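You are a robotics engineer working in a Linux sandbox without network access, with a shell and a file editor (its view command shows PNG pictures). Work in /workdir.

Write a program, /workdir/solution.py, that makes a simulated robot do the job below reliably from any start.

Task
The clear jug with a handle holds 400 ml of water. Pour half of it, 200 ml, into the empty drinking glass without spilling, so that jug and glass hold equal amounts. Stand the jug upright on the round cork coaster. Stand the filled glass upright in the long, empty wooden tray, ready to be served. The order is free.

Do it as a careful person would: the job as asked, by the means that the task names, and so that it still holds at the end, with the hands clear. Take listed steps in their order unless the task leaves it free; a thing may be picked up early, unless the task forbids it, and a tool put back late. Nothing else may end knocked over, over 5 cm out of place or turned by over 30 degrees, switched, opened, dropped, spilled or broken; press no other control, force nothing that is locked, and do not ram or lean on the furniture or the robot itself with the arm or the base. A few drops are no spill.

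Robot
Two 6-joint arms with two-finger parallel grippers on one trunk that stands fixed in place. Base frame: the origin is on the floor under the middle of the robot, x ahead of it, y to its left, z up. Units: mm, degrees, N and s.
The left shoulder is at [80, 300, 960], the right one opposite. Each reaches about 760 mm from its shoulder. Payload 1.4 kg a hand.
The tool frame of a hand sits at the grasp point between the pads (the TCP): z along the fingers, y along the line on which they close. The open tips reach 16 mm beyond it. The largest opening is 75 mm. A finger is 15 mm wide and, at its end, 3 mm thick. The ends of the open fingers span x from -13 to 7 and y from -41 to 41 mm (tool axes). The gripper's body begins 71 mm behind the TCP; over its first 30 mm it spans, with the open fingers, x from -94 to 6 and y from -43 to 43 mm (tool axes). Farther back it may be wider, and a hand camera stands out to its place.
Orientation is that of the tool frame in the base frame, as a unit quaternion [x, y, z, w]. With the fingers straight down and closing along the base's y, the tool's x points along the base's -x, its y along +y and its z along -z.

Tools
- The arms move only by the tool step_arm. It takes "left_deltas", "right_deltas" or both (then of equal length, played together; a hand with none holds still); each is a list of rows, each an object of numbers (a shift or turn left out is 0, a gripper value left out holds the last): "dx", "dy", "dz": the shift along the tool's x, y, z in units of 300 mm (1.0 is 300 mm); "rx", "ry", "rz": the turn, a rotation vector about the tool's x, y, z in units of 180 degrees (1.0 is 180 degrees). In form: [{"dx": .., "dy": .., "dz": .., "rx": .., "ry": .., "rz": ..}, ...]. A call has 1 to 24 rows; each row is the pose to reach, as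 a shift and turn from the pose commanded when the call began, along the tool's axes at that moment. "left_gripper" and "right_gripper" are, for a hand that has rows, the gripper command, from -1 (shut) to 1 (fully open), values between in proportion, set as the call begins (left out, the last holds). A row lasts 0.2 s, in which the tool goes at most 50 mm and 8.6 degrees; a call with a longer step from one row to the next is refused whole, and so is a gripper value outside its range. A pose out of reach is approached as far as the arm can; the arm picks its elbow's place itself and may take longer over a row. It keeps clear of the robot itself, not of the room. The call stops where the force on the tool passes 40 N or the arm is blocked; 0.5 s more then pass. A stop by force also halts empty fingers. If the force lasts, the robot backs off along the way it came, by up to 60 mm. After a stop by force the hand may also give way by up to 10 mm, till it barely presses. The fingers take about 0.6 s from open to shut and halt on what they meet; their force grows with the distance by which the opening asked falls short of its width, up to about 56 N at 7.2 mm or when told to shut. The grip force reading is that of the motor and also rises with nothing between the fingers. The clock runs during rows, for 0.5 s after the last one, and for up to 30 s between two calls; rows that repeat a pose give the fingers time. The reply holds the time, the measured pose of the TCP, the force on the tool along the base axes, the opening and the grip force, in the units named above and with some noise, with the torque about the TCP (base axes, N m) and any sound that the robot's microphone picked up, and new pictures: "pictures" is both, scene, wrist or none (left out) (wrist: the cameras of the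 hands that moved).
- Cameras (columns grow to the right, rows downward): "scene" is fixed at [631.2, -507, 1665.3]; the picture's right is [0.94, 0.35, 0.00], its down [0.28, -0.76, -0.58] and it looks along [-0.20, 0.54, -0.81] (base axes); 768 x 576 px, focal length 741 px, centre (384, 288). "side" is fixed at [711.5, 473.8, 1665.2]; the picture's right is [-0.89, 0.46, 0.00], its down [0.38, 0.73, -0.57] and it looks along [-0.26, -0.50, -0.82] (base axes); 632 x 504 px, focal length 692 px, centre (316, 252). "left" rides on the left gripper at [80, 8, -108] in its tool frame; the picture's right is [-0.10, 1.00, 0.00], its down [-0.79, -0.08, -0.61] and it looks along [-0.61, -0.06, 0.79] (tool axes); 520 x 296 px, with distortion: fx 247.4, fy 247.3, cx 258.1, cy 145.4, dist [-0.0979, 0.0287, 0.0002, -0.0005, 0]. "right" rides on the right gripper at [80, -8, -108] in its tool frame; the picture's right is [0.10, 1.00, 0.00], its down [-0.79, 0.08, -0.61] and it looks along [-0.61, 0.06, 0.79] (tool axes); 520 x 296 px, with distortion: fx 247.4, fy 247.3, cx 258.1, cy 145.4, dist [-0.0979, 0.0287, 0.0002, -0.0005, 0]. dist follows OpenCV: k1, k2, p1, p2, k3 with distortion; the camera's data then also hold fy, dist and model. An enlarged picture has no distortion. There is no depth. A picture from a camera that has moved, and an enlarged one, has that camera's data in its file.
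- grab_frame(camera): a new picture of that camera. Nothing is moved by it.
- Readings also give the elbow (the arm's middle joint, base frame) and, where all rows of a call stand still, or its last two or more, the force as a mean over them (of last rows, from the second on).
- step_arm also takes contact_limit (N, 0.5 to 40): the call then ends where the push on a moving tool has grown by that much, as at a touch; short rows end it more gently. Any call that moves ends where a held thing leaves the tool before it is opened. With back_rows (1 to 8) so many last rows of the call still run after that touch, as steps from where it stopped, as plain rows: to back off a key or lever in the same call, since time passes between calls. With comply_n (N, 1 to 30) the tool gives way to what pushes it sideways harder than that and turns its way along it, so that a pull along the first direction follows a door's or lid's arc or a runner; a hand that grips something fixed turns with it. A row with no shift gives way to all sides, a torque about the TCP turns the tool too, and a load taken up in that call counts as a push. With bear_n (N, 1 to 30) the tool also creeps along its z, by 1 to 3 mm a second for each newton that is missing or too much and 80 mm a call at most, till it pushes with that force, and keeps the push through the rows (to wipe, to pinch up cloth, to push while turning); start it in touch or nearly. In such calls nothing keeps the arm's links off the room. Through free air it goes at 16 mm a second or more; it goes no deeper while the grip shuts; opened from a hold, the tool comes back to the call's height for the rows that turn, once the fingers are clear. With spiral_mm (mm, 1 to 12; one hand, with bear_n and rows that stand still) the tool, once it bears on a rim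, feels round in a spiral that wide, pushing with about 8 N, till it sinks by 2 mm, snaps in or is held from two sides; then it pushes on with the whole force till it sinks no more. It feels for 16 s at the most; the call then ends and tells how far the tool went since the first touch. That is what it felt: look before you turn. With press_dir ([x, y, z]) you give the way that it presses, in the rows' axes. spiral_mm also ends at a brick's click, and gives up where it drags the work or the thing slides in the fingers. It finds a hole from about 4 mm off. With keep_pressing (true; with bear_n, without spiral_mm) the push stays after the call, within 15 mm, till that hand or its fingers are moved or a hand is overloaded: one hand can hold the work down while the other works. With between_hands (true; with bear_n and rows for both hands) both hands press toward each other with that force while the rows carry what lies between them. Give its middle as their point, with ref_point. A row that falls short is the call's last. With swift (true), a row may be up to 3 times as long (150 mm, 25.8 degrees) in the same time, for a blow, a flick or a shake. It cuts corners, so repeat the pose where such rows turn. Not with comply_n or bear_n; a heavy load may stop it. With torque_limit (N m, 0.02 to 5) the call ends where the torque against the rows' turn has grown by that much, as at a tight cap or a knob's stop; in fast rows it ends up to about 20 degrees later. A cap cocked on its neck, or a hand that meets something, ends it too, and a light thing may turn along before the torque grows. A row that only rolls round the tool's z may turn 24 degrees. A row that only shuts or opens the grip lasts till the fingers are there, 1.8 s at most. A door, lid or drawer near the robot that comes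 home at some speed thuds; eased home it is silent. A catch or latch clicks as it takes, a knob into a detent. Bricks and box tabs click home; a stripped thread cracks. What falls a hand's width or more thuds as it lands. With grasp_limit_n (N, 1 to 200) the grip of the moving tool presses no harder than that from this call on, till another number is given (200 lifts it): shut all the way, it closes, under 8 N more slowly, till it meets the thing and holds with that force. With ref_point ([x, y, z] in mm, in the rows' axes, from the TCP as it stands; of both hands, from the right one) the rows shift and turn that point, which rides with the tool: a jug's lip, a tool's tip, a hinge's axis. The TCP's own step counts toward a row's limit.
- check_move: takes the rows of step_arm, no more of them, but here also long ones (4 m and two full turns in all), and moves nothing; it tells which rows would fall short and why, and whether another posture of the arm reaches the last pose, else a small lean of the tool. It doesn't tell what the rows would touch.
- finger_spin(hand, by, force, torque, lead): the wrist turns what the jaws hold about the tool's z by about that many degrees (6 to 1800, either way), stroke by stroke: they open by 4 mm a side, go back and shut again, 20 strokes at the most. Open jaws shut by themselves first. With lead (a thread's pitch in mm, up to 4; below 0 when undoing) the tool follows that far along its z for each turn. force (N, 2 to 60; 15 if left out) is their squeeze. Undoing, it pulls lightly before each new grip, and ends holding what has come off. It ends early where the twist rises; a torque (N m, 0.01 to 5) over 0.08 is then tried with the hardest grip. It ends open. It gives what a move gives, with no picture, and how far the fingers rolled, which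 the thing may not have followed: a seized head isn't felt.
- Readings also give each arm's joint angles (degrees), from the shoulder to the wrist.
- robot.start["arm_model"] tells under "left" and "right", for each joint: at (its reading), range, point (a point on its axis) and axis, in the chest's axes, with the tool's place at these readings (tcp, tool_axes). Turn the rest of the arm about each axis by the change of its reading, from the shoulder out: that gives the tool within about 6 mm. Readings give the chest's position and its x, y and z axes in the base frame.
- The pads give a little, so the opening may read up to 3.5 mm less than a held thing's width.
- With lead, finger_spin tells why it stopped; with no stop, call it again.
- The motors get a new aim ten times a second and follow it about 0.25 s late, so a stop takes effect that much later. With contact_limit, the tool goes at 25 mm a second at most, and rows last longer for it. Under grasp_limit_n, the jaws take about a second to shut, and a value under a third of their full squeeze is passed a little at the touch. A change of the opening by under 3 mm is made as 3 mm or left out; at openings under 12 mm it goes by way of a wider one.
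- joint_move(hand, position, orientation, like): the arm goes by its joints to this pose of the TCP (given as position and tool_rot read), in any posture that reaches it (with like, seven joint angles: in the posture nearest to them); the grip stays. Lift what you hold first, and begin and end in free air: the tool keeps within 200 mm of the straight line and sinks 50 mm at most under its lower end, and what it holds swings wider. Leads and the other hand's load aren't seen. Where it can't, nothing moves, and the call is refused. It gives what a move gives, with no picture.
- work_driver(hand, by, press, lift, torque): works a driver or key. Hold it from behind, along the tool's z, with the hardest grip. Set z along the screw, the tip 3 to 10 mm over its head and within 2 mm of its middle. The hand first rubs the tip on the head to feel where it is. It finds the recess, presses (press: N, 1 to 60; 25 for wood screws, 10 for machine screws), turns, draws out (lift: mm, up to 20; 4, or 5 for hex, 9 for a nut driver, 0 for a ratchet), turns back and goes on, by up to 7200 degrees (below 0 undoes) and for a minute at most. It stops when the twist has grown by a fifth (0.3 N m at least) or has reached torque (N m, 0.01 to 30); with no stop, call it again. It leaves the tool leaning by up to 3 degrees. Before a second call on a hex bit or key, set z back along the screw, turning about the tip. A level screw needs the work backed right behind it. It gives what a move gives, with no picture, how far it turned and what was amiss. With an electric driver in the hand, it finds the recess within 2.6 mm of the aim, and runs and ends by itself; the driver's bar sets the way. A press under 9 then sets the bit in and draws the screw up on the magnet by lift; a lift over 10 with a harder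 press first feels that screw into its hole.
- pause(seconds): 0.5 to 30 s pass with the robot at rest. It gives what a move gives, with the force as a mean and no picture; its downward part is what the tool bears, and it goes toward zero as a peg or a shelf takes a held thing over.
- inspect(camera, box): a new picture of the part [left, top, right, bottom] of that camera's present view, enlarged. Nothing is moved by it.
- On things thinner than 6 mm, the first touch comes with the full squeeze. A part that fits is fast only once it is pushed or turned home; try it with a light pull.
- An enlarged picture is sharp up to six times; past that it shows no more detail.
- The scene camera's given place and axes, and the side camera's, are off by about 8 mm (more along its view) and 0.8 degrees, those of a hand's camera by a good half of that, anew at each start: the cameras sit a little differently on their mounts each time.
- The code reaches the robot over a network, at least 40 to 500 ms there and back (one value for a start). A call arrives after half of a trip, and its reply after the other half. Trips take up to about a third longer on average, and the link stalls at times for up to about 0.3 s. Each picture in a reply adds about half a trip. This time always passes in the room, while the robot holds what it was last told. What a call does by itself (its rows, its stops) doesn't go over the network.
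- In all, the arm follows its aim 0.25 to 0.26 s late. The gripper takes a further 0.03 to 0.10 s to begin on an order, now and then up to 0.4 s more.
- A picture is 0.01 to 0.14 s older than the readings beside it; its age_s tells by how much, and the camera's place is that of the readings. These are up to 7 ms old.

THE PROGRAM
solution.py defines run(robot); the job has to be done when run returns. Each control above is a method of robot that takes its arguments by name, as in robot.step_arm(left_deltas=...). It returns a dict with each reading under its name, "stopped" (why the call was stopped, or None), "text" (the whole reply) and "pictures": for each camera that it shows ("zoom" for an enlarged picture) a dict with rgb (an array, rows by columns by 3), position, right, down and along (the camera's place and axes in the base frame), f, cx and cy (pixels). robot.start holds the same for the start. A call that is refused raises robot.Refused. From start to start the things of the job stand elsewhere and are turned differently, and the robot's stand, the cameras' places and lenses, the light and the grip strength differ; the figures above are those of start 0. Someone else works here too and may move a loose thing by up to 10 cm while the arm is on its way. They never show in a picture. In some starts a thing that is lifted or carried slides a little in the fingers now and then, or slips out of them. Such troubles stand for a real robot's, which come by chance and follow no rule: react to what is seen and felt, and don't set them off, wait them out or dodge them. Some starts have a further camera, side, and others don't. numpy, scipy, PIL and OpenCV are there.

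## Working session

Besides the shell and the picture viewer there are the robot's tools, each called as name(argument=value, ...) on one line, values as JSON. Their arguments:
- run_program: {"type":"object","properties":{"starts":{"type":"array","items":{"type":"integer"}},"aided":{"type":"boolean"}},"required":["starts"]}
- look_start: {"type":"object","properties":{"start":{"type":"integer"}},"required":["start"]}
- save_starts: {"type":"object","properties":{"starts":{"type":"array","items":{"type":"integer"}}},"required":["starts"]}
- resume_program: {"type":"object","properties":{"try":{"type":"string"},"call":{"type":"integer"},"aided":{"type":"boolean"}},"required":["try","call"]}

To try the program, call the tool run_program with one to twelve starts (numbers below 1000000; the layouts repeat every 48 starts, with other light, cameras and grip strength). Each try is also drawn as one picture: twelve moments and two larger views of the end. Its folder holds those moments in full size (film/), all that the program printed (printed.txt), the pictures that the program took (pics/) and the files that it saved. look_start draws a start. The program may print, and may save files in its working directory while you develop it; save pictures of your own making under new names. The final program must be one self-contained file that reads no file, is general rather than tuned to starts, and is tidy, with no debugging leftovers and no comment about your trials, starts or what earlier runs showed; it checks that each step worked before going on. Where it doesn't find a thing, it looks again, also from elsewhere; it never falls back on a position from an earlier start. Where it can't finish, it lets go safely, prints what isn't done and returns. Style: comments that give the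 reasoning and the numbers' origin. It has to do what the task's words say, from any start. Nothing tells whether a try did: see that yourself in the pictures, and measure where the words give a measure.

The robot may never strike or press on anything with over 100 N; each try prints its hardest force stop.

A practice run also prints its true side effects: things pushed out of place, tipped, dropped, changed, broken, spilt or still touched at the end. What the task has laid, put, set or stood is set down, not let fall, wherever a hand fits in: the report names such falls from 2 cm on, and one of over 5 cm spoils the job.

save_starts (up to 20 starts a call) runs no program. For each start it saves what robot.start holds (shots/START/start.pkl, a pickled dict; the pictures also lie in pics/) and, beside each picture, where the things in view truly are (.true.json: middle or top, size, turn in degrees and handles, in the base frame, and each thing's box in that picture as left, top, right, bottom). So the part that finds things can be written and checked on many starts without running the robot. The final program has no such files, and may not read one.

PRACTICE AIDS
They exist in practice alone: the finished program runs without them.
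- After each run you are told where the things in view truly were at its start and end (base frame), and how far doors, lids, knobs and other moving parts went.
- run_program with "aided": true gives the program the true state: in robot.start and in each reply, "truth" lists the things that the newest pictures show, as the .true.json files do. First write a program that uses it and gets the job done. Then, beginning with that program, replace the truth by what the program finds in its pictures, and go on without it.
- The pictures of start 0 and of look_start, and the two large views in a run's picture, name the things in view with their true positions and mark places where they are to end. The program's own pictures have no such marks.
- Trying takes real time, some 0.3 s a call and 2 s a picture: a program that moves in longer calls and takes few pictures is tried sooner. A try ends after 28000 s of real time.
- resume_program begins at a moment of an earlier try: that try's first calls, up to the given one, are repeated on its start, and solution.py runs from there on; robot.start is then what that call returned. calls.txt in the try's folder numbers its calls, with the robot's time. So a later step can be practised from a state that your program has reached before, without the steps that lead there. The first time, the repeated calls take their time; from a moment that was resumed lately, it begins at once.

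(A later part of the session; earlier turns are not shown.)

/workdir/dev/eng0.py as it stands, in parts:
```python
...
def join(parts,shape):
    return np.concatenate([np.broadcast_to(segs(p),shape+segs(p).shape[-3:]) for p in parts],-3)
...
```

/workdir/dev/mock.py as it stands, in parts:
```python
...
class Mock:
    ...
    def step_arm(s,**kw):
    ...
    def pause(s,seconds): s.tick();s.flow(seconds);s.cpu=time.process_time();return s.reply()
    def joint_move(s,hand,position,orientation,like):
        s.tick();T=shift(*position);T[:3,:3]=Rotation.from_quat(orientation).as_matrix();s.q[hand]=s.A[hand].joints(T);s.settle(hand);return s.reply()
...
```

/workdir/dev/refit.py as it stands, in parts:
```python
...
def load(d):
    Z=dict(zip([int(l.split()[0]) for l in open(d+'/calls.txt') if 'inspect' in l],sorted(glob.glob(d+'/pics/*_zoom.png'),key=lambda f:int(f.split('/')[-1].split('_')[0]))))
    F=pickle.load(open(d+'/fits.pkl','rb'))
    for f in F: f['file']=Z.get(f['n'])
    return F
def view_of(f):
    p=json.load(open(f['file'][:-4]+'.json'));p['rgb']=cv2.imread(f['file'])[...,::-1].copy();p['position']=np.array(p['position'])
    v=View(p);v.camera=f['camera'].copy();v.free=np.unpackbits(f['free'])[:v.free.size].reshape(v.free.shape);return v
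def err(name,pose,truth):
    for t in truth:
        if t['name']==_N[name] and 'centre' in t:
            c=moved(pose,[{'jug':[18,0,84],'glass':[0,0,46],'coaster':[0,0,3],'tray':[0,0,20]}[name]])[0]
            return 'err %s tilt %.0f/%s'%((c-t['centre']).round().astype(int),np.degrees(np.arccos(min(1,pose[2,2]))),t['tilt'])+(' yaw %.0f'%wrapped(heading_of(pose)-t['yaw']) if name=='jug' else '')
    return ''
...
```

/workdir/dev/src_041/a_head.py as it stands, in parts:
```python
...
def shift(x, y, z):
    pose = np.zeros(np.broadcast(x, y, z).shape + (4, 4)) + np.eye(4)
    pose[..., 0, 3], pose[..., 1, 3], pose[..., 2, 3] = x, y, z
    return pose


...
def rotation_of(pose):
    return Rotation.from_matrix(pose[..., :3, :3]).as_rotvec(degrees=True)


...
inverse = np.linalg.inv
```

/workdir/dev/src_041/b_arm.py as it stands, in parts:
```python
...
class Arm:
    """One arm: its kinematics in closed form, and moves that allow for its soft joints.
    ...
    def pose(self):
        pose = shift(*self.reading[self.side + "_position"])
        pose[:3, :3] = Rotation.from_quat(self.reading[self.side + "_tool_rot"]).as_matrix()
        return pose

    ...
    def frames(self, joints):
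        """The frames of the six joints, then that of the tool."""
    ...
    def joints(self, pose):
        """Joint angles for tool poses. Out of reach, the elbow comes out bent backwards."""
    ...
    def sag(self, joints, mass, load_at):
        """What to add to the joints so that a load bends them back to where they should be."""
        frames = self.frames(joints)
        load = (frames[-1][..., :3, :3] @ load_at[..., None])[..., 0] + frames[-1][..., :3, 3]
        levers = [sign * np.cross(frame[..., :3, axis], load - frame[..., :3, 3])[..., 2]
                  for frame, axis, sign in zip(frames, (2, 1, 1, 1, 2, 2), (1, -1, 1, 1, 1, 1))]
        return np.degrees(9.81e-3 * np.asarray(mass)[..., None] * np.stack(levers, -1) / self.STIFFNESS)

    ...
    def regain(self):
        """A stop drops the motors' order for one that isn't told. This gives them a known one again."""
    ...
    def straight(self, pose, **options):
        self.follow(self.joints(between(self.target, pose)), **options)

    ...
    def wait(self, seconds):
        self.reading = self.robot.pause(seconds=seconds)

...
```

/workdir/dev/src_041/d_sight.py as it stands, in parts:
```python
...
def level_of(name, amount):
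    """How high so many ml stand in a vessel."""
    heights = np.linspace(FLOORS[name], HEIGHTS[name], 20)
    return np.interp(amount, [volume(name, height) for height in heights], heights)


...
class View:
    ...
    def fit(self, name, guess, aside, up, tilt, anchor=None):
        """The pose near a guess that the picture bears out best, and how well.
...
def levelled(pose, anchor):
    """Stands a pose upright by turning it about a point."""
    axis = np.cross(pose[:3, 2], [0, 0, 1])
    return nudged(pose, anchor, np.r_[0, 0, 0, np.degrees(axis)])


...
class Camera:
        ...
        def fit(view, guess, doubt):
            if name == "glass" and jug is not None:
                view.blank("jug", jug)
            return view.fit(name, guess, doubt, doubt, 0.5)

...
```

View /workdir/view/p.png

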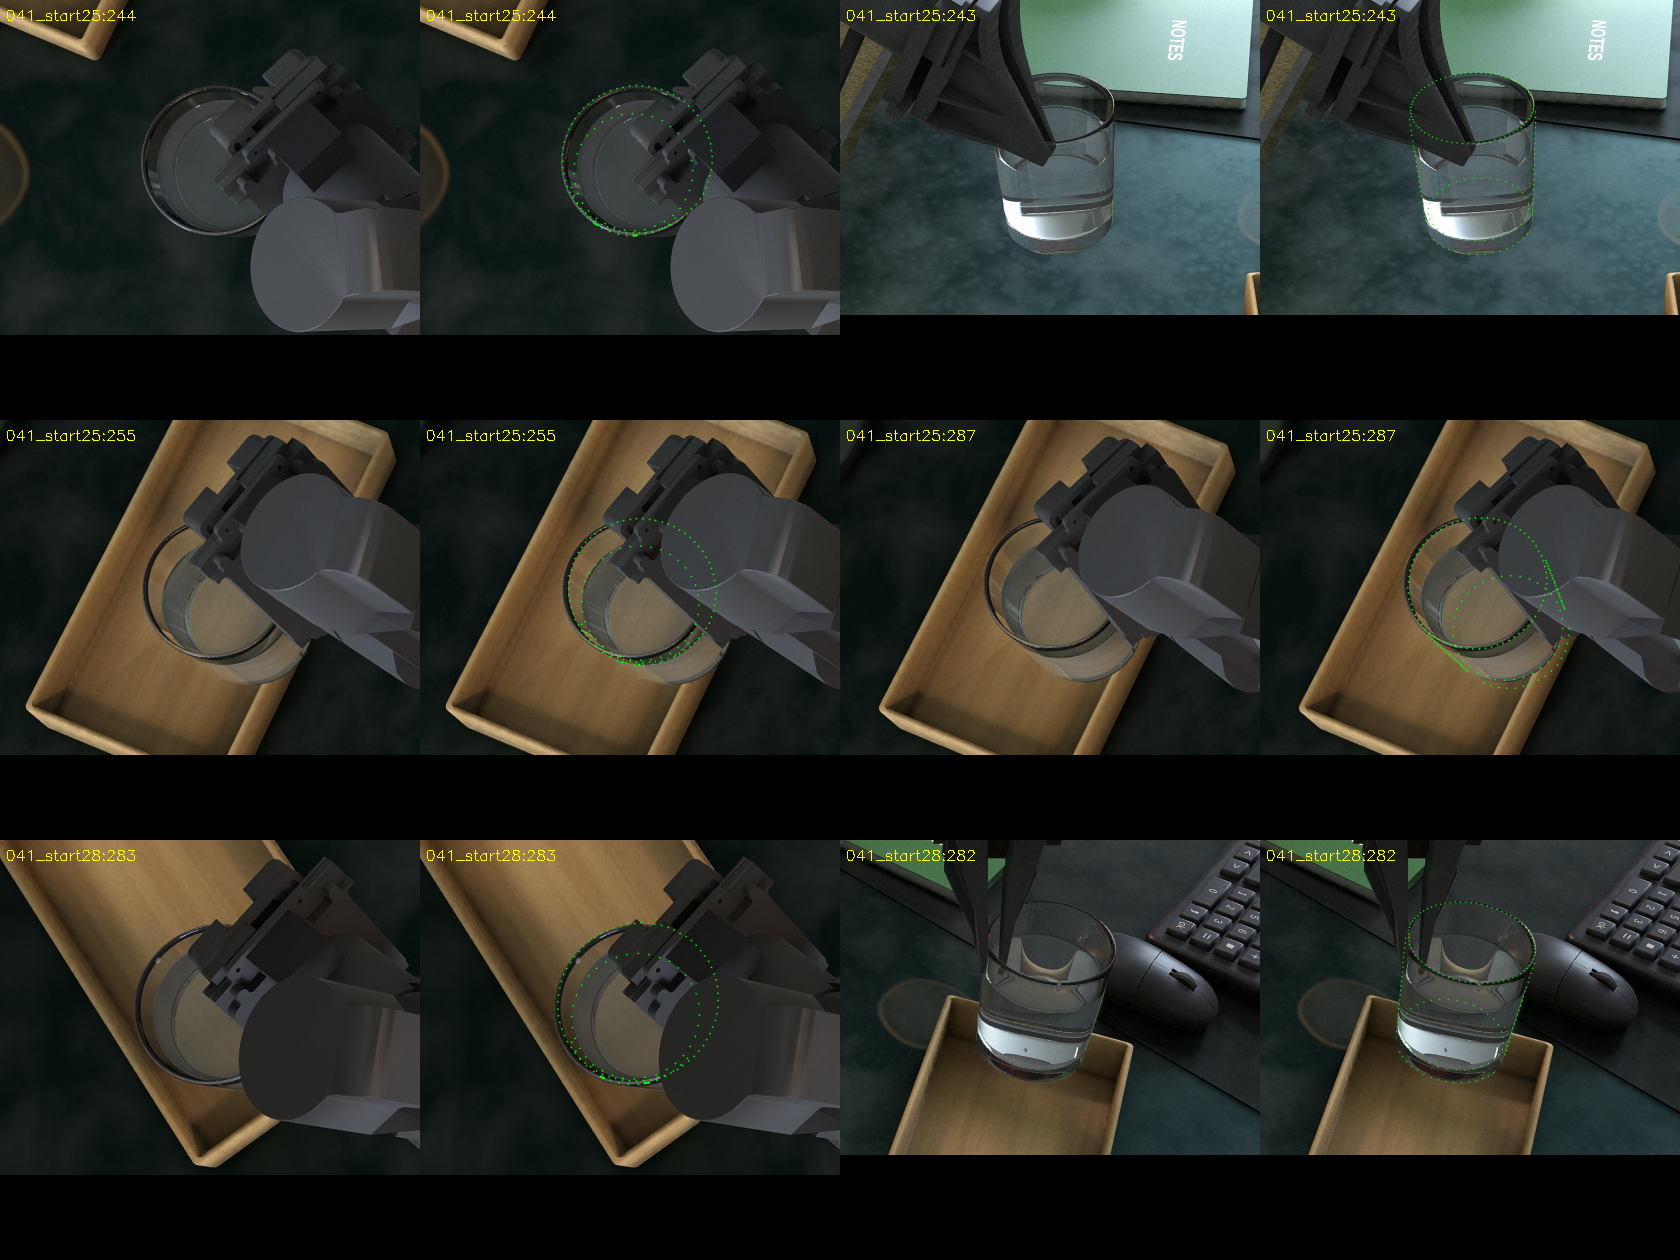

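```bash
cd /workdir; cat > dev/t_obl.py <<'EOF'
import sys,pickle,glob,numpy as np
N={'jug':'water jug','glass':'tumbler'}
rows=[]
for d in sorted(glob.glob('/workdir/runs/03[3-6]*'))+sorted(glob.glob('/workdir/runs/04[1-9]*')):
    try: F=pickle.load(open(d+'/fits.pkl','rb'))
    except Exception as e: continue
    seen=set()
    for f in F:
        if f['name'] in N and len(f['args'])>=3 and tuple(f['args'][:3])==(9,9,5) and f['cam'] in('scene','side') and f['n'] not in seen and f['rating']>0.3:
            seen.add(f['n'])
            t=[t for t in f['truth'] if t['name']==N[f['name']] and 'centre' in t]
            if not t: continue
            P=f['pose'];e=(np.linalg.inv(f['guess'])@f['camera'])[:3,3]
            obl=np.degrees(np.arctan2(np.hypot(e[0],e[1]),e[2]))
            rows.append((f['name']=='jug',obl,np.degrees(np.arccos(min(1,P[2,2])))-t[0]['tilt'],f['rating']))
R=np.array(rows)
for j in(0,1):
    print('jug' if j else 'glass')
    for a,b in zip([0,10,15,20,25,30,35,45],[10,15,20,25,30,35,45,90]):
        m=(R[:,0]==j)&(R[:,1]>=a)&(R[:,1]<b)
        if m.any(): print(a,b,m.sum(),'rms %.1f max %.1f rating %.2f'%(np.sqrt((R[m,2]**2).mean()),abs(R[m,2]).max(),R[m,3].mean()))
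EOF
python dev/t_obl.py; python - <<'EOF'
import pickle,glob,numpy as np
o=[]
for s in range(36):
    try: p=pickle.load(open(f'/workdir/shots/{s}/start.pkl','rb'))['pictures']
    except Exception as e: continue
    o.append('%d:%s/%s'%(s,np.round(p['scene']['position']).astype(int),np.round(p['side']['position']).astype(int) if 'side' in p else None))
print(' '.join(o).replace('  ',' '))
EOF
```

```text
glass
0 10 14 rms 11.9 max 23.2 rating 0.50
10 15 3 rms 10.3 max 15.3 rating 0.54
20 25 5 rms 2.9 max 6.0 rating 0.52
25 30 3 rms 2.9 max 4.0 rating 0.45
30 35 8 rms 1.0 max 1.6 rating 0.43
35 45 20 rms 1.8 max 7.3 rating 0.43
45 90 22 rms 0.9 max 1.6 rating 0.42
jug
0 10 2 rms 1.1 max 1.3 rating 0.51
10 15 1 rms 1.8 max 1.8 rating 0.41
15 20 7 rms 1.3 max 3.4 rating 0.48
20 25 14 rms 2.2 max 7.5 rating 0.43
25 30 5 rms 0.6 max 1.0 rating 0.52
30 35 16 rms 0.9 max 1.8 rating 0.55
35 45 45 rms 1.0 max 2.2 rating 0.52
45 90 31 rms 1.0 max 2.9 rating 0.53
0:[ 631 -507 1665]/[ 712 474 1665] 1:[ 894 -351 1562]/[ 943 346 1521] 2:[ 839 -347 1654]/[ 428 519 1655] 3:[ 913 -500 1578]/[ 234 600 1578] 4:[1009 -321 1601]/[ 828 504 1587] 5:[ 876 -472 1558]/[ 952 499 1465] 6:[ 893 -621 1412]/[ 224 135 2165] 7:[ 939 -374 1553]/[ 823 489 1553] 8:[ 849 -607 1393]/[ 417 -216 1782] 9:[ -26 -640 1421]/[ 49 1824 2028] 10:[1041 -477 1410]/[ 943 517 1472] 11:[ 455 -710 1980]/[ 872 331 1694] 12:[ 214 440 1660]/[ 706 -719 1663] 13:[ 913 -553 1494]/[ 728 1019 1564] 14:[ 864 -519 1501]/[ 965 396 1516] 15:[ 783 -495 1560]/[ 819 474 1560] 16:[ 809 377 1627]/[ 794 -398 1628] 17:[ 733 -566 1543]/[ 959 511 1436] 18:[ 506 639 1599]/[ 824 -534 1573] 19:[ 305 -566 1616]/[ 842 458 1616] 20:[ 761 -479 1598]/[ 890 354 1598] 21:[ 906 -460 1551]/[ 907 439 1552] 22:[ 768 -404 1686]/[ 339 488 1686] 23:[ 922 150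 1663]/[ 507 690 1948] 24:[ 953 -46 1660]/[ 261 470 1660] 25:[ 717 -707 1493]/[ 307  72 1853] 26:[ 977 274 1700]/[ 573 -774 1976] 27:[ 434 -672 1672]/[ 941 -87 1671] 28:[1002 -549 1475]/[ 529 201 1839] 29:[ 871 -302 1670]/[ 860 609 1948] 30:[ 985 136 1559]/[ 440 512 1559] 31:[ 769 -739 1604]/[ 144 462 1603] 32:[ 99 -74 1779]/[ 635  55 2167] 33:[ 898 -266 1656]/[ 900 336 1615] 34:[ 980 -388 1528]/[ 946 576 1366] 35:[ 703 -412 1654]/[ 862 253 1654]
```

```bash
cd /workdir; cat > dev/t_steep.py <<'EOF'
exec(open('/workdir/dev/refit.py').read())
for d in sorted(glob.glob('/workdir/runs/03[3-6]*'))+sorted(glob.glob('/workdir/runs/04[1-9]*')):
    try: F=load(d)
    except Exception as e: continue
    seen=set()
    for f in F:
        if f['name']=='glass' and tuple(f['args'][:3])==(9,9,5) and f['cam'] in('scene','side') and f['n'] not in seen:
            seen.add(f['n'])
            t=[t for t in f['truth'] if t['name']=='tumbler' and 'centre' in t]
            if not t or t[0]['tilt']>8: continue
            G=levelled(f['guess'],f['args'][3]);e=(inverse(G)@f['camera'])[:3,3]
            obl=np.degrees(np.arctan2(np.hypot(e[0],e[1]),e[2]))
            if obl>30: continue
            o=[]
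            for level in(None,level_of('glass',200)):
                v=view_of(f);v.level=level
                P,r=v.fit('glass',G,9,9,0.5,f['args'][3]);o.append('%.2f %s'%(r,err('glass',P,f['truth'])[4:]))
            print(d[-11:],f['n'],f['cam'],'obl %.0f'%obl,'was %.2f'%f['rating'],err('glass',f['pose'],f['truth'])[4:],'|',*o)
EOF
python dev/t_steep.py
```

```text
041_start11 314 side obl 27 was 0.54 [ 6  4 14] tilt 5/2 | 0.46 [5 3 4] tilt 1/2 0.44 [6 4 7] tilt 1/2
041_start11 321 side obl 25 was 0.53 [3 3 8] tilt 3/3 | 0.47 [ 3  4 10] tilt 1/3 0.42 [1 2 2] tilt 1/3
041_start11 328 side obl 24 was 0.61 [ 4  6 13] tilt 3/4 | 0.55 [ 4  5 10] tilt 2/4 0.50 [4 5 8] tilt 1/4
041_start11 335 side obl 24 was 0.59 [ 5 -1 10] tilt 1/2 | 0.57 [ 5 -1 10] tilt 1/2 0.54 [ 5 -1  7] tilt 1/2
041_start16 254 scene obl 24 was 0.44 [-6 -7 -7] tilt 8/2 | 0.34 [-1 -2 -9] tilt 0/2 0.33 [3 1 1] tilt 0/2
041_start16 260 scene obl 22 was 0.25 [1 0 1] tilt 3/1 | 0.21 [-1  0 -2] tilt 0/1 0.22 [0 1 3] tilt 0/1
041_start16 266 scene obl 20 was 0.43 [-3 -4  2] tilt 3/1 | 0.41 [ -5  -8 -21] tilt 1/1 0.36 [ -5  -7 -20] tilt 1/1
041_start25 244 side obl 13 was 0.53 [10 -2 -7] tilt 12/4 | 0.23 [ 0 -4 -3] tilt 0/4 0.27 [ 1 -4 -3] tilt 1/4
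041_start25 250 side obl 18 was 0.52 [ 7 -4 -3] tilt 16/6 | 0.19 [-7 -5 -1] tilt 0/6 0.20 [-4 -4  0] tilt 1/6
041_start25 255 side obl 22 was 0.47 [ 7 -5 -2] tilt 20/5 | 0.18 [-4 -5 -6] tilt 1/5 0.20 [-2 -2 -6] tilt 1/5
041_start25 259 side obl 22 was 0.50 [10 -4  7] tilt 28/5 | 0.19 [-6 -5 -2] tilt 1/5 0.20 [-8 -2  6] tilt 1/5
041_start25 287 side obl 23 was 0.29 [-4 -7 -9] tilt 1/2 | 0.28 [ -2  -7 -13] tilt 0/2 0.28 [ -2  -7 -13] tilt 0/2
041_start25 294 side obl 23 was 0.50 [  9  -8 -11] tilt 23/5 | 0.23 [-10  -6  -4] tilt 1/5 0.23 [-8 -5 -1] tilt 1/5
041_start28 266 side obl 12 was 0.62 [-1 -6 -2] tilt 6/2 | 0.45 [-1 -3 -1] tilt 2/2 0.46 [-1 -2  1] tilt 1/2
041_start28 272 side obl 12 was 0.52 [ 2 -8  0] tilt 6/1 | 0.34 [-5  0 20] tilt 0/1 0.35 [-2 -3  9] tilt 1/1
041_start28 277 side obl 13 was 0.54 [ 1 -6  3] tilt 7/2 | 0.34 [-6  2 25] tilt 0/2 0.34 [-5  2 24] tilt 0/2
041_start28 283 side obl 14 was 0.45 [ 3 -6 13] tilt 14/2 | 0.25 [-4 -4  8] tilt 0/2 0.25 [-3 -4  7] tilt 0/2
041_start28 289 side obl 14 was 0.52 [ 5 -5  6] tilt 13/5 | 0.24 [-2 -4  1] tilt 0/5 0.23 [ 5 -8  6] tilt 0/5
041_start28 295 side obl 13 was 0.50 [10 -3  9] tilt 16/7 | 0.23 [ 1 -2  0] tilt 1/7 0.24 [ 1 -2  1] tilt 0/7
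/041_start3 474 scene obl 27 was 0.50 [ 3  3 16] tilt 2/2 | 0.46 [ 3  2 16] tilt 1/2 0.45 [ 2  1 17] tilt 0/2
```

```bash
cd /workdir; cat > dev/x_block.py <<'EOF'


np.set_printoptions(precision=1,suppress=True,linewidth=200,legacy='1.25')
class R:
    def __init__(s,r): s.r=r;s.start=r.pause(seconds=0.5)
    def __getattr__(s,k): return getattr(s.r,k)
def run(robot):
    arm=Arm(R(robot),'left')
    arm.mass=0.42
    arm.load_at=(inverse(arm.pose)@np.array([593,121,808+36,1]))[:3]
    print('load at',arm.load_at)
    arm.regain()
    rot=arm.pose.copy();x0=rot[0,3]
    def show(tag):
        O=arm.frames(arm.order)[-1];q=arm.joints(arm.pose)
        S=arm.frames(q+arm.sag(q,arm.mass,arm.load_at))[-1]
        print(tag,'pos',arm.pose[:3,3].round(),'defl %.0f'%np.linalg.norm((O-arm.pose)[:3,3]),'model %.0f'%np.linalg.norm((S-arm.pose)[:3,3]),'dq',arm.order-q,'model',arm.sag(q,arm.mass,arm.load_at),'el %.0f'%q[2],'F',arm.reading['left_wrist_force'],'t %.1f'%arm.reading['clock'])
    def rows(tag,offsets):
        O=arm.frames(arm.order)[-1];P=np.array([shift(*o)@O for o in offsets]);st=inverse(O)@P
        rs=np.c_[st[:,:3,3]/300,rotation_of(st)/180]
        arm.reading=robot.step_arm(left_deltas=[dict(zip(("dx","dy","dz","rx","ry","rz"),r)) for r in rs.tolist()])
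        if arm.reading['stopped']:
            print(tag,'STOP',arm.reading['stopped'][:70],'t %.1f'%arm.reading['clock']);arm.regain();return False
        arm.order=arm.joints(P[-1]);show(tag);return True
    def go(x,dz):
        try: arm.bias*=0;arm.straight(shift(x,0,dz)@rot,pace=20,halts=False,learn=False);show('go %d %d'%(x,dz))
        except Trouble as t: print('go STOP',t)
    show('start')
    for x in(0,90,150):
        print('== x',x)
        go(x,130);go(x,90)
        rows('still after down',[(0,0,0)]*6)
        for k in range(8):
            if not rows('up 1',[(0,0,i) for i in (1,2,3,4)]): break
        for step in(3,6,10):
            go(x,110);go(x,60)
            if rows('up %d'%step,[(0,0,step*i) for i in range(1,1+60//step)]):
                arm.wait(2);show('pause')
                if rows('still 1',[(0,0,0)]) and rows('still 2',[(0,0,0)]*2): rows('still 6',[(0,0,0)]*6)
EOF
cat src/a_head.py src/b_arm.py dev/x_block.py > solution.py
```

```text
(no output)
```

resume_program(try="041_start10", call=257)

```text
start 10: the program ran to its end; ended at 593 s after 135 calls; force stops 0; side effects: tumbler is still touched; picture: runs/042_start10/film.png
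truly, at the start (base frame, mm): water jug middle [560.0, -16.0, 834.0], turned 78.0 degrees; tumbler middle [399.0, 128.0, 796.0], turned -131.0 degrees; coaster top [434.0, -113.0, 756.0], turned -1.0 degrees; string tray top [771.0, 129.0, 754.0], turned -92.0 degrees; coaster middle [434.0, -113.0, 753.0], turned -1.0 degrees; practice notebook middle [520.0, 450.0, 758.0], turned -84.0 degrees; pencil middle [490.0, 565.0, 756.0], turned 7.0 degrees; computer mouse middle [780.0, 395.0, 771.0], turned -80.0 degrees; string tray middle [771.0, 129.0, 770.0], turned -92.0 degrees
truly, at the end (base frame, mm): water jug middle [434.0, -132.0, 840.0], turned -103.0 degrees; tumbler middle [699.0, 131.0, 885.0], turned -96.0 degrees; coaster top [435.0, -113.0, 756.0], turned 1.0 degrees; string tray top [771.0, 129.0, 754.0], turned -92.0 degrees; string tray middle [771.0, 129.0, 770.0], turned -92.0 degrees; computer mouse middle [780.0, 395.0, 771.0], turned -80.0 degrees; desk lamp button middle [960.0, 110.0, 773.0], slid to -0.0 (shut 0.0, open 3.0); desk lamp middle [1010.0, 90.0, 940.0], turned -90.0 degrees; desk lamp arm middle [727.0, 455.0, 1181.0], turned to 0.1 degrees (shut -25.0, open 30.0); practice notebook middle [520.0, 450.0, 758.0], turned -84.0 degrees; coaster middle [435.0, -113.0, 753.0], turned 1.0 degrees
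truly, parts that move: desk lamp arm turns from -25 (shut) to 30 (open) degrees: 0.1 at the start, 0.1 to 0.1 on the way, 0.1 at the end; desk lamp button slides from 0 (shut) to 3 (open) mm: -0 at the start, -0 to -0 on the way, -0 at the end
9 -4.  -0.3 -0.6] model [-0.   1.9 -1.3 -4.3 -0.2 -0.5] el 47 F [-11.5, 2.9, -7.1] t 532.3
up 1 pos [707. 158. 950.] defl 53 model 48 dq [ 0.   1.9 -2.1 -3.8 -0.3 -0.6] model [-0.   1.9 -1.3 -4.3 -0.2 -0.5] el 46 F [-5.5, 0.9, -6.0] t 533.9
up 1 pos [707. 158. 953.] defl 54 model 48 dq [ 0.   1.9 -2.2 -3.8 -0.2 -0.6] model [-0.   1.9 -1.3 -4.3 -0.2 -0.5] el 45 F [-5.4, 0.9, -5.3] t 535.5
up 1 pos [708. 157. 961.] defl 50 model 49 dq [ 0.   1.7 -1.9 -3.8 -0.3 -0.7] model [-0.   1.9 -1.3 -4.4 -0.2 -0.5] el 44 F [-6.2, 1.7, -6.1] t 537.1
go STOP the left arm stopped: stopped in row 12 (left hand): the arm was blocked; the commanded pose is now the measured one
go STOP the left arm stopped: stopped in row 5 (left hand): the arm was blocked; the commanded pose is now the measured one
up 3 pos [722. 155. 994.] defl 58 model 53 dq [ 0.   1.8 -2.2 -4.7 -0.1 -0.6] model [-0.   1.9 -1.4 -4.9 -0.2 -0.6] el 42 F [-8.2, 1.7, -5.9] t 552.3
pause pos [722. 155. 994.] defl 57 model 53 dq [ 0.   1.8 -2.2 -4.6 -0.1 -0.6] model [-0.   2.  -1.4 -4.9 -0.2 -0.6] el 42 F [-6.4, 1.7, -6.0] t 555.1
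still 1 pos [722. 155. 994.] defl 57 model 53 dq [ 0.   1.8 -2.2 -4.6 -0.1 -0.6] model [-0.   2.  -1.4 -4.9 -0.2 -0.6] el 42 F [-6.6, 1.4, -6.9] t 556.1
still 2 pos [722. 155. 994.] defl 57 model 53 dq [ 0.   1.8 -2.1 -4.6 -0.1 -0.6] model [-0.   2.  -1.4 -4.9 -0.2 -0.6] el 42 F [-6.6, 2.0, -6.3] t 557.3
still 6 STOP stopped in row 6 (left hand): the arm was blocked; the commanded pose  t 559.8
go STOP the left arm stopped: stopped in row 8 (left hand): the arm was blocked; the commanded pose is now the measured one
go 150 60 pos [733. 152. 983.] defl 67 model 59 dq [ 0.2  2.8 -0.8 -6.5 -0.5 -1. ] model [-0.   2.  -1.4 -5.6 -0.1 -0.7] el 52 F [14.6, -3.2, -3.8] t 569.4
up 6 STOP stopped in row 10 (left hand): the arm was blocked; the commanded pose t 572.7
go STOP the left arm stopped: stopped in row 5 (left hand): the arm was blocked; the commanded pose is now the measured one
go STOP the left arm stopped: stopped in row 6 (left hand): the arm was blocked; the commanded pose is now the measured one
up 10 pos [723. 156. 994.] defl 55 model 53 dq [-0.   1.9 -2.  -4.3 -0.1 -0.7] model [-0.   2.  -1.4 -5.  -0.2 -0.6] el 42 F [-7.3, 1.7, -6.4] t 586.2
pause pos [723. 155. 995.] defl 54 model 54 dq [ 0.   1.8 -2.1 -4.1 -0.1 -0.7] model [-0.   2.  -1.4 -5.  -0.2 -0.6] el 42 F [-0.3, 0.1, -4.9] t 589.0
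still 1 STOP stopped in row 1 (left hand): the arm was blocked; the commanded pose  t 590.5
```

```bash
cd /workdir; cut -c1-200 runs/042_start10/printed.txt | tr -s ' ' | sed 's/\[ /[/g; s/the left arm stopped: stopped in//; s/; the commanded.*one//' | head -70
```

```text
load at [80.2 -25.7 35.3]
start pos [583. 152. 930.] defl 49 model 49 dq [-0.1 1.6 -1.3 -5.6 -0.1 -0.8] model [-0. 1.6 -1.3 -5.7 -0. -0.7] el 107 F [2.3, -0.8, -4.7] t 358.9
== x 0
go STOP  row 10 (left hand): the arm was blocked
go STOP  row 5 (left hand): the arm was blocked
still after down pos [569. 158. 980.] defl 45 model 45 dq [-0. 1.5 -1.3 -5.1 -0. -0.5] model [-0. 1.5 -1.3 -5. -0. -0.5] el 99 F [-1.3, 0.2, -5.0] t 371.0
up 1 pos [568. 158. 979.] defl 50 model 45 dq [-0.1 1.7 -1.9 -4.7 0.1 -0.6] model [-0. 1.5 -1.3 -5. -0. -0.5] el 98 F [-1.8, -0.1, -6.2] t 372.6
up 1 pos [568. 158. 980.] defl 54 model 45 dq [-0. 2. -2.1 -4.5 -0. -0.5] model [-0. 1.5 -1.3 -5. -0. -0.5] el 98 F [-1.8, 0.7, -6.4] t 374.2
up 1 pos [569. 158. 982.] defl 55 model 44 dq [-0.1 2.2 -2.1 -4.6 0.1 -0.5] model [-0. 1.5 -1.3 -5. -0. -0.5] el 98 F [-0.6, 0.9, -8.4] t 375.8
up 1 pos [569. 158. 983.] defl 58 model 44 dq [-0. 2.5 -2. -4.7 -0. -0.5] model [-0. 1.5 -1.3 -4.9 -0. -0.5] el 97 F [-0.3, 0.6, -7.3] t 377.4
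up 1 pos [570. 158. 986.] defl 59 model 44 dq [-0.1 2.7 -1.9 -4.7 0.1 -0.6] model [-0. 1.5 -1.3 -4.9 -0. -0.5] el 96 F [-0.2, 0.5, -8.2] t 379.0
up 1 pos [570. 158. 989.] defl 60 model 44 dq [-0.1 2.7 -2.2 -4.5 0.1 -0.6] model [-0. 1.5 -1.3 -4.9 -0. -0.5] el 96 F [-0.1, 0.2, -7.6] t 380.6
up 1 pos [571. 158. 994.] defl 58 model 44 dq [-0.1 2.9 -1.6 -4.8 0.1 -0.6] model [-0. 1.5 -1.3 -4.9 -0. -0.5] el 95 F [0.5, 0.4, -7.4] t 382.2
up 1 pos [571. 158. 997.] defl 59 model 44 dq [-0. 2.9 -1.9 -4.6 -0.2 -0.5] model [-0. 1.5 -1.3 -4.9 -0. -0.5] el 94 F [0.5, 0.9, -8.1] t 383.7
go STOP  row 9 (left hand): the arm was blocked
go STOP  row 5 (left hand): the arm was blocked
up 3 pos [570. 158. 995.] defl 58 model 44 dq [-0.1 2.6 -2. -4.8 0.1 -0.6] model [-0. 1.5 -1.3 -4.9 -0. -0.5] el 95 F [0.5, -0.3, -8.2] t 398.4
pause pos [570. 158. 996.] defl 58 model 44 dq [-0.1 2.6 -2. -4.7 0.1 -0.6] model [-0. 1.5 -1.3 -4.9 -0. -0.5] el 95 F [0.3, -0.9, -7.9] t 401.2
still 1 pos [570. 158. 996.] defl 58 model 44 dq [-0. 2.6 -2. -4.7 -0.1 -0.6] model [-0. 1.5 -1.3 -4.9 -0. -0.5] el 95 F [0.1, -0.3, -7.8] t 402.2
still 2 pos [570. 158. 996.] defl 58 model 44 dq [-0.1 2.5 -2. -4.7 0.1 -0.6] model [-0. 1.5 -1.3 -4.9 -0. -0.5] el 95 F [0.4, 0.4, -7.0] t 403.6
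still 6 pos [570. 158. 996.] defl 57 model 44 dq [-0.1 2.5 -1.9 -4.8 0.1 -0.6] model [-0. 1.5 -1.3 -4.9 -0. -0.5] el 94 F [0.4, 0.9, -7.1] t 405.5
go 0 110 pos [582. 152. 1032.] defl 65 model 50 dq [0.1 2.8 -2.1 -5.5 -0.4 -1.2] model [-0. 1.6 -1.4 -5.6 -0. -0.6] el 95 F [-2.0, 1.8, -8.8] t 408.5
go STOP  row 6 (left hand): the arm was blocked
up 6 pos [570. 158. 995.] defl 58 model 44 dq [-0.2 2.5 -2.2 -4.5 0.1 -0.7] model [-0. 1.5 -1.3 -4.9 -0.1 -0.5] el 95 F [2.2, -1.9, -7.7] t 416.1
pause pos [570. 157. 995.] defl 58 model 44 dq [-0. 2.5 -2.1 -4.5 0. -0.6] model [-0. 1.5 -1.3 -4.9 -0.1 -0.5] el 95 F [1.4, -1.0, -6.9] t 418.9
still 1 pos [570. 157. 995.] defl 58 model 44 dq [-0. 2.5 -2.2 -4.4 -0. -0.5] model [-0. 1.5 -1.3 -4.9 -0.1 -0.5] el 95 F [0.7, -0.1, -7.2] t 419.8
still 2 pos [570. 157. 996.] defl 58 model 44 dq [-0. 2.5 -2.1 -4.5 -0. -0.5] model [-0. 1.5 -1.3 -4.9 -0.1 -0.5] el 95 F [0.7, -0.3, -8.1] t 421.0
still 6 pos [570. 157. 996.] defl 57 model 44 dq [-0.1 2.5 -2. -4.6 -0. -0.6] model [-0. 1.5 -1.3 -4.9 -0.1 -0.5] el 95 F [0.0, -0.2, -7.6] t 423.0
go STOP  row 11 (left hand): the arm was blocked
go STOP  row 5 (left hand): the arm was blocked
up 10 pos [569. 157. 996.] defl 58 model 44 dq [-0. 2.5 -2.3 -4.4 -0. -0.6] model [-0. 1.5 -1.3 -4.9 -0.1 -0.5] el 95 F [1.1, -0.3, -9.3] t 435.3
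pause pos [570. 157. 997.] defl 58 model 44 dq [-0.1 2.5 -2.3 -4.3 -0. -0.6] model [-0. 1.5 -1.3 -4.9 -0.1 -0.5] el 95 F [0.8, -0.2, -6.7] t 438.1
still 1 pos [570. 157. 997.] defl 58 model 44 dq [-0.1 2.4 -2.3 -4.3 -0. -0.6] model [-0. 1.5 -1.3 -4.9 -0.1 -0.5] el 95 F [0.6, 0.1, -7.2] t 439.1
still 2 pos [570. 157. 997.] defl 58 model 44 dq [-0.1 2.5 -2.2 -4.4 -0. -0.6] model [-0. 1.5 -1.3 -4.9 -0.1 -0.5] el 95 F [0.7, -0.9, -7.5] t 440.3
still 6 pos [570. 157. 997.] defl 57 model 44 dq [-0. 2.5 -2.1 -4.5 -0. -0.5] model [-0. 1.5 -1.3 -4.9 -0.1 -0.5] el 95 F [0.3, 0.6, -8.1] t 442.3
== x 90
go 90 130 pos [672. 152. 1056.] defl 53 model 55 dq [0.2 1.2 -2.4 -5. -0.4 -1.1] model [-0. 1.9 -1.4 -5.7 -0.1 -0.7] el 66 F [-8.7, 1.9, -6.6] t 445.9
go STOP  row 5 (left hand): the arm was blocked
still after down STOP stopped in row 6 (left hand): the arm was blocked; the commanded pose t 452.9
up 1 pos [644. 159. 944.] defl 50 model 45 dq [0.1 1.7 -1.9 -4.3 -0.2 -0.5] model [-0. 1.7 -1.3 -4.4 -0.1 -0.5] el 74 F [-3.1, 1.6, -6.3] t 456.8
up 1 pos [644. 159. 947.] defl 51 model 45 dq [0.1 1.9 -1.7 -4.4 -0.2 -0.5] model [-0. 1.7 -1.3 -4.4 -0.1 -0.5] el 73 F [1.4, -0.7, -5.9] t 458.3
up 1 pos [645. 160. 949.] defl 53 model 45 dq [-0. 2.2 -1.5 -4.5 -0.2 -0.6] model [-0. 1.7 -1.3 -4.3 -0.1 -0.5] el 72 F [0.3, -0.1, -4.9] t 459.9
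up 1 pos [645. 159. 950.] defl 56 model 45 dq [0. 2.4 -2. -3.9 -0.2 -0.6] model [-0. 1.7 -1.3 -4.3 -0.1 -0.5] el 72 F [-2.3, 0.3, -6.9] t 461.5
up 1 pos [645. 160. 952.] defl 57 model 45 dq [-0.1 2.5 -2. -4. -0.1 -0.7] model [-0. 1.7 -1.3 -4.3 -0.2 -0.5] el 71 F [-3.2, 0.7, -7.7] t 463.1
up 1 pos [645. 159. 956.] defl 58 model 45 dq [0. 2.6 -2.1 -3.8 -0.2 -0.6] model [-0. 1.7 -1.3 -4.3 -0.2 -0.5] el 71 F [-2.4, -0.5, -6.3] t 464.6
up 1 pos [646. 160. 958.] defl 60 model 44 dq [-0.1 2.8 -2.1 -3.8 -0. -0.7] model [-0. 1.7 -1.3 -4.3 -0.2 -0.5] el 70 F [-6.6, 1.7, -8.1] t 466.2
up 1 pos [646. 160. 960.] defl 62 model 44 dq [0. 2.9 -2.1 -3.9 -0.3 -0.5] model [-0. 1.7 -1.3 -4.3 -0.2 -0.5] el 69 F [-0.1, -0.4, -7.6] t 467.8
go STOP  row 11 (left hand): the arm was blocked
go 90 60 pos [672. 153. 989.] defl 48 model 55 dq [0. 1.1 -1.1 -6.5 -0.3 -1. ] model [-0. 1.9 -1.4 -5.7 -0.1 -0.7] el 76 F [3.9, -2.2, -2.5] t 475.4
up 3 STOP stopped in row 20 (left hand): the arm was blocked; the commanded pose t 480.7
go STOP  row 6 (left hand): the arm was blocked
go STOP  row 5 (left hand): the arm was blocked
up 6 STOP stopped in row 10 (left hand): the arm was blocked; the commanded pose t 495.6
go STOP  row 8 (left hand): the arm was blocked
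go STOP  row 5 (left hand): the arm was blocked
up 10 STOP stopped in row 6 (left hand): the arm was blocked; the commanded pose t 510.1
== x 150
go 150 130 pos [733. 152. 1059.] defl 53 model 59 dq [0.3 1.5 -1.8 -5.2 -0.7 -1.1] model [-0. 2. -1.5 -5.7 -0.1 -0.7] el 39 F [-10.4, 2.0, -7.1] t 514.9
go STOP  row 5 (left hand): the arm was blocked
still after down STOP stopped in row 6 (left hand): the arm was blocked; the commanded pose t 522.1
up 1 pos [706. 158. 930.] defl 53 model 48 dq [-0. 1.9 -1.8 -4.1 -0.2 -0.6] model [-0. 1.9 -1.3 -4.3 -0.2 -0.5] el 50 F [-4.3, 1.1, -5.8] t 525.9
up 1 pos [706. 158. 933.] defl 54 model 48 dq [-0. 1.9 -2.1 -3.9 -0.2 -0.6] model [-0. 1.9 -1.3 -4.3 -0.2 -0.5] el 49 F [-6.0, 1.5, -5.6] t 527.5
up 1 pos [706. 158. 937.] defl 54 model 48 dq [0. 1.9 -2.1 -3.8 -0.2 -0.6] model [-0. 1.9 -1.3 -4.3 -0.2 -0.5] el 48 F [1.5, -0.8, -5.5] t 529.2
up 1 pos [706. 158. 941.] defl 54 model 48 dq [0. 1.9 -2.1 -3.9 -0.2 -0.6] model [-0. 1.9 -1.3 -4.3 -0.2 -0.5] el 48 F [-6.8, 2.5, -6.2] t 530.8
up 1 pos [706. 157. 946.] defl 53 model 48 dq [0.1 1.9 -1.9 -4. -0.3 -0.6] model [-0. 1.9 -1.3 -4.3 -0.2 -0.5] el 47 F [-11.5, 2.9, -7.1] t 532.3
up 1 pos [707. 158. 950.] defl 53 model 48 dq [0. 1.9 -2.1 -3.8 -0.3 -0.6] model [-0. 1.9 -1.3 -4.3 -0.2 -0.5] el 46 F [-5.5, 0.9, -6.0] t 533.9
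up 1 pos [707. 158. 953.] defl 54 model 48 dq [0. 1.9 -2.2 -3.8 -0.2 -0.6] model [-0. 1.9 -1.3 -4.3 -0.2 -0.5] el 45 F [-5.4, 0.9, -5.3] t 535.5
up 1 pos [708. 157. 961.] defl 50 model 49 dq [0. 1.7 -1.9 -3.8 -0.3 -0.7] model [-0. 1.9 -1.3 -4.4 -0.2 -0.5] el 44 F [-6.2, 1.7, -6.1] t 537.1
go STOP  row 12 (left hand): the arm was blocked
go STOP  row 5 (left hand): the arm was blocked
```

```bash
cd /workdir; cat > dev/x_block.py <<'EOF'


np.set_printoptions(precision=1,suppress=True,linewidth=200,legacy='1.25')
class R:
    def __init__(s,r): s.r=r;s.start=r.pause(seconds=0.5);s.opt={}
    def __getattr__(s,k): return getattr(s.r,k)
    def step_arm(s,**k):
        r=s.r.step_arm(**k,**s.opt);s.last=r;return r
def run(robot):
    rb=R(robot);arm=Arm(rb,'left')
    arm.mass=0.42
    arm.load_at=(inverse(arm.pose)@np.array([593,121,808+36,1]))[:3]
    arm.regain()
    rot=arm.pose.copy()
    def show(tag,t0):
        O=arm.frames(arm.order)[-1];q=arm.joints(arm.pose)
        print(tag,'off',(arm.pose-arm.target)[:3,3].round(),'defl %.0f'%np.linalg.norm((O-arm.pose)[:3,3]),'dq',(arm.order-q)[1:4],'dt %.1f'%(arm.reading['clock']-t0),arm.reading['stopped'] or '')
    def jm(x,dz,tag='jm'):
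        t0=arm.reading['clock']
        arm.aim=arm.joints(shift(x,0,dz)@rot);arm.order=arm.aim+arm.sag(arm.aim,arm.mass,arm.load_at);pose=arm.frames(arm.order)[-1]
        arm.reading=robot.joint_move(hand='left',position=pose[:3,3].tolist(),like=arm.reading['left_joint angles'],orientation=Rotation.from_matrix(pose[:3,:3]).as_quat().tolist())
        if tag: show('  %s %d %d'%(tag,x,dz),t0)
    def go(x,dz):
        t0=arm.reading['clock']
        try: arm.bias*=0;arm.straight(shift(x,0,dz)@rot,pace=20,halts=False,learn=False);show('  go %d %d'%(x,dz),t0)
        except Trouble as t:
            print('  go STOP',x,dz,str(t)[30:70])
            if not hasattr(rb,'told'): rb.told=1;print(rb.last['text'])
            jm(x,dz,'')
        except robot.Refused as t: print('  refused',str(t)[:200]);return 1
    print('joint_move')
    for x,dz in((0,100),(0,100),(0,95),(60,100),(150,100),(150,105),(150,70),(150,70),(0,100)): jm(x,dz)
    print(arm.reading['text'])
    for opt in({},dict(comply_n=30),dict(contact_limit=40),dict(swift=True),dict(torque_limit=5),dict(left_gripper=-1)):
        print(opt);jm(0,100,'');rb.opt=opt
        for x,dz in((0,100),(90,100),(90,100),(90,80),(150,90),(150,90)):
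            if go(x,dz): break
        rb.opt={}
EOF
cat src/a_head.py src/b_arm.py dev/x_block.py > solution.py
```

```text
(no output)
```

resume_program(try="041_start10", call=257)

```text
start 10: the program ran to its end; ended at 486 s after 87 calls; force stops 0; side effects: tumbler is still touched; picture: runs/043_start10/film.png
truly, at the start (base frame, mm): water jug middle [560.0, -16.0, 834.0], turned 78.0 degrees; tumbler middle [399.0, 128.0, 796.0], turned -131.0 degrees; coaster top [434.0, -113.0, 756.0], turned -1.0 degrees; string tray top [771.0, 129.0, 754.0], turned -92.0 degrees; coaster middle [434.0, -113.0, 753.0], turned -1.0 degrees; practice notebook middle [520.0, 450.0, 758.0], turned -84.0 degrees; pencil middle [490.0, 565.0, 756.0], turned 7.0 degrees; computer mouse middle [780.0, 395.0, 771.0], turned -80.0 degrees; string tray middle [771.0, 129.0, 770.0], turned -92.0 degrees
truly, at the end (base frame, mm): water jug middle [434.0, -132.0, 840.0], turned -103.0 degrees; tumbler middle [739.0, 118.0, 940.0], turned -95.0 degrees; string tray top [771.0, 129.0, 754.0], turned -92.0 degrees; string tray middle [771.0, 129.0, 770.0], turned -92.0 degrees; desk lamp button middle [960.0, 110.0, 773.0], slid to -0.0 (shut 0.0, open 3.0); computer mouse middle [780.0, 395.0, 771.0], turned -80.0 degrees; desk lamp middle [1010.0, 90.0, 940.0], turned -90.0 degrees; desk lamp arm middle [727.0, 455.0, 1181.0], turned to 0.1 degrees (shut -25.0, open 30.0); pen middle [1036.0, 375.0, 825.0], turned 29.0 degrees; pencil middle [1033.0, 406.0, 839.0], turned -29.0 degrees; pen middle [1059.0, 362.0, 825.0], turned 91.0 degrees; practice notebook middle [520.0, 450.0, 758.0], turned -84.0 degrees; pencil middle [1088.0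, 375.0, 839.0], turned 150.0 degrees; marker pen middle [1063.0, 407.0, 821.0], turned 17.0 degrees; pen pot middle [1061.0, 390.0, 799.0], turned -90.0 degrees
truly, parts that move: desk lamp button slides from 0 (shut) to 3 (open) mm: -0 at the start, -0 to -0 on the way, -0 at the end; desk lamp arm turns from -25 (shut) to 30 (open) degrees: 0.1 at the start, 0.1 to 0.1 on the way, 0.1 at the end
.1, 1214.0]
chest position: [-0.1, 0.1, 960.3]
chest axes: [[1.0, 0.0001, -0.0001], [-0.0001, 1.0, 0.0], [0.0001, 0.0, 1.0]]
{}
  go STOP 0 100 in row 3 (left hand): the arm was blocke
  go 90 100 off [-1.  1. -3.] defl 53 dq [ 1.1 -2.4 -5.1] dt 2.4 
  go 90 100 off [-1.  1. -4.] defl 53 dq [ 1.2 -2.3 -5.2] dt 1.3 
  go STOP 90 80 in row 4 (left hand): the arm was blocke
  go 150 90 off [-1.  1. -3.] defl 55 dq [ 1.1 -2.8 -4.5] dt 2.1 
  go 150 90 off [-1.  1. -2.] defl 55 dq [ 1.  -2.9 -4.5] dt 1.5 
{'comply_n': 30}
  go 0 100 off [ 1.  1. -7.] defl 53 dq [ 2.2 -1.1 -5.9] dt 1.4 
  go 90 100 off [-1.  0. -3.] defl 53 dq [ 1.1 -2.8 -4.3] dt 2.4 
  go 90 100 off [-0.  1. -4.] defl 53 dq [ 1.3 -2.4 -4.7] dt 1.3 
  go STOP 90 80 in row 4 (left hand): the arm was blocke
  go 150 90 off [-1. -0. -3.] defl 56 dq [ 1.3 -2.2 -5.2] dt 2.2 
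  go 150 90 off [-1.  0. -3.] defl 56 dq [ 1.4 -2.1 -5.3] dt 1.4 
{'contact_limit': 40}
  go STOP 0 100 in row 3 (left hand): the arm was blocke
  go 90 100 off [-1.  1. -4.] defl 54 dq [ 1.3 -2.3 -5.1] dt 4.8 
  go STOP 90 100 in row 3 (left hand): the arm was blocke
  go STOP 90 80 in row 5 (left hand): the arm was blocke
  go 150 90 off [-1.  1. -3.] defl 56 dq [ 1.2 -2.4 -5.2] dt 3.7 
  go 150 90 off [-1.  1. -3.] defl 56 dq [ 1.3 -2.2 -5.3] dt 1.4 
{'swift': True}
  go STOP 0 100 in row 3 (left hand): the arm was blocke
  go 90 100 off [-1.  0. -3.] defl 53 dq [ 1.2 -2.4 -4.9] dt 2.4 
  go 90 100 off [-0.  0. -4.] defl 53 dq [ 1.3 -2.1 -5.2] dt 1.4 
  go 90 80 off [ 0.  0. -1.] defl 48 dq [ 1.3 -0.6 -7. ] dt 1.6 
  go 150 90 off [-1.  0. -3.] defl 56 dq [ 1.3 -2.2 -5.3] dt 2.0 
  go 150 90 off [-1.  0. -3.] defl 55 dq [ 1.2 -2.4 -5. ] dt 1.4 
{'torque_limit': 5}
  go STOP 0 100 in row 3 (left hand): the arm was blocke
  go 90 100 off [-1.  1. -3.] defl 53 dq [ 1.1 -2.3 -5.1] dt 2.4 
  go 90 100 off [-1.  1. -3.] defl 53 dq [ 1.1 -2.3 -5.1] dt 1.4 
  go STOP 90 80 in row 4 (left hand): the arm was blocke
  go 150 90 off [-1.  0. -2.] defl 55 dq [ 1.2 -2.4 -5. ] dt 2.2 
  go 150 90 off [-1.  0. -2.] defl 55 dq [ 1.2 -2.3 -5.1] dt 1.4 
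{'left_gripper': -1}
  go STOP 0 100 in row 3 (left hand): the arm was blocke
  go 90 100 off [-1.  0. -4.] defl 53 dq [ 1.1 -2.2 -5.4] dt 2.4 
  go 90 100 off [-1.  2. -3.] defl 53 dq [ 1.1 -2.1 -5.7] dt 1.4 
  go STOP 90 80 in row 4 (left hand): the arm was blocke
  go 150 90 off [-1.  0. -3.] defl 56 dq [ 1.2 -2.5 -4.9] dt 2.2 
  go 150 90 off [-1.  0. -3.] defl 55 dq [ 1.2 -2.5 -4.9] dt 1.4
```

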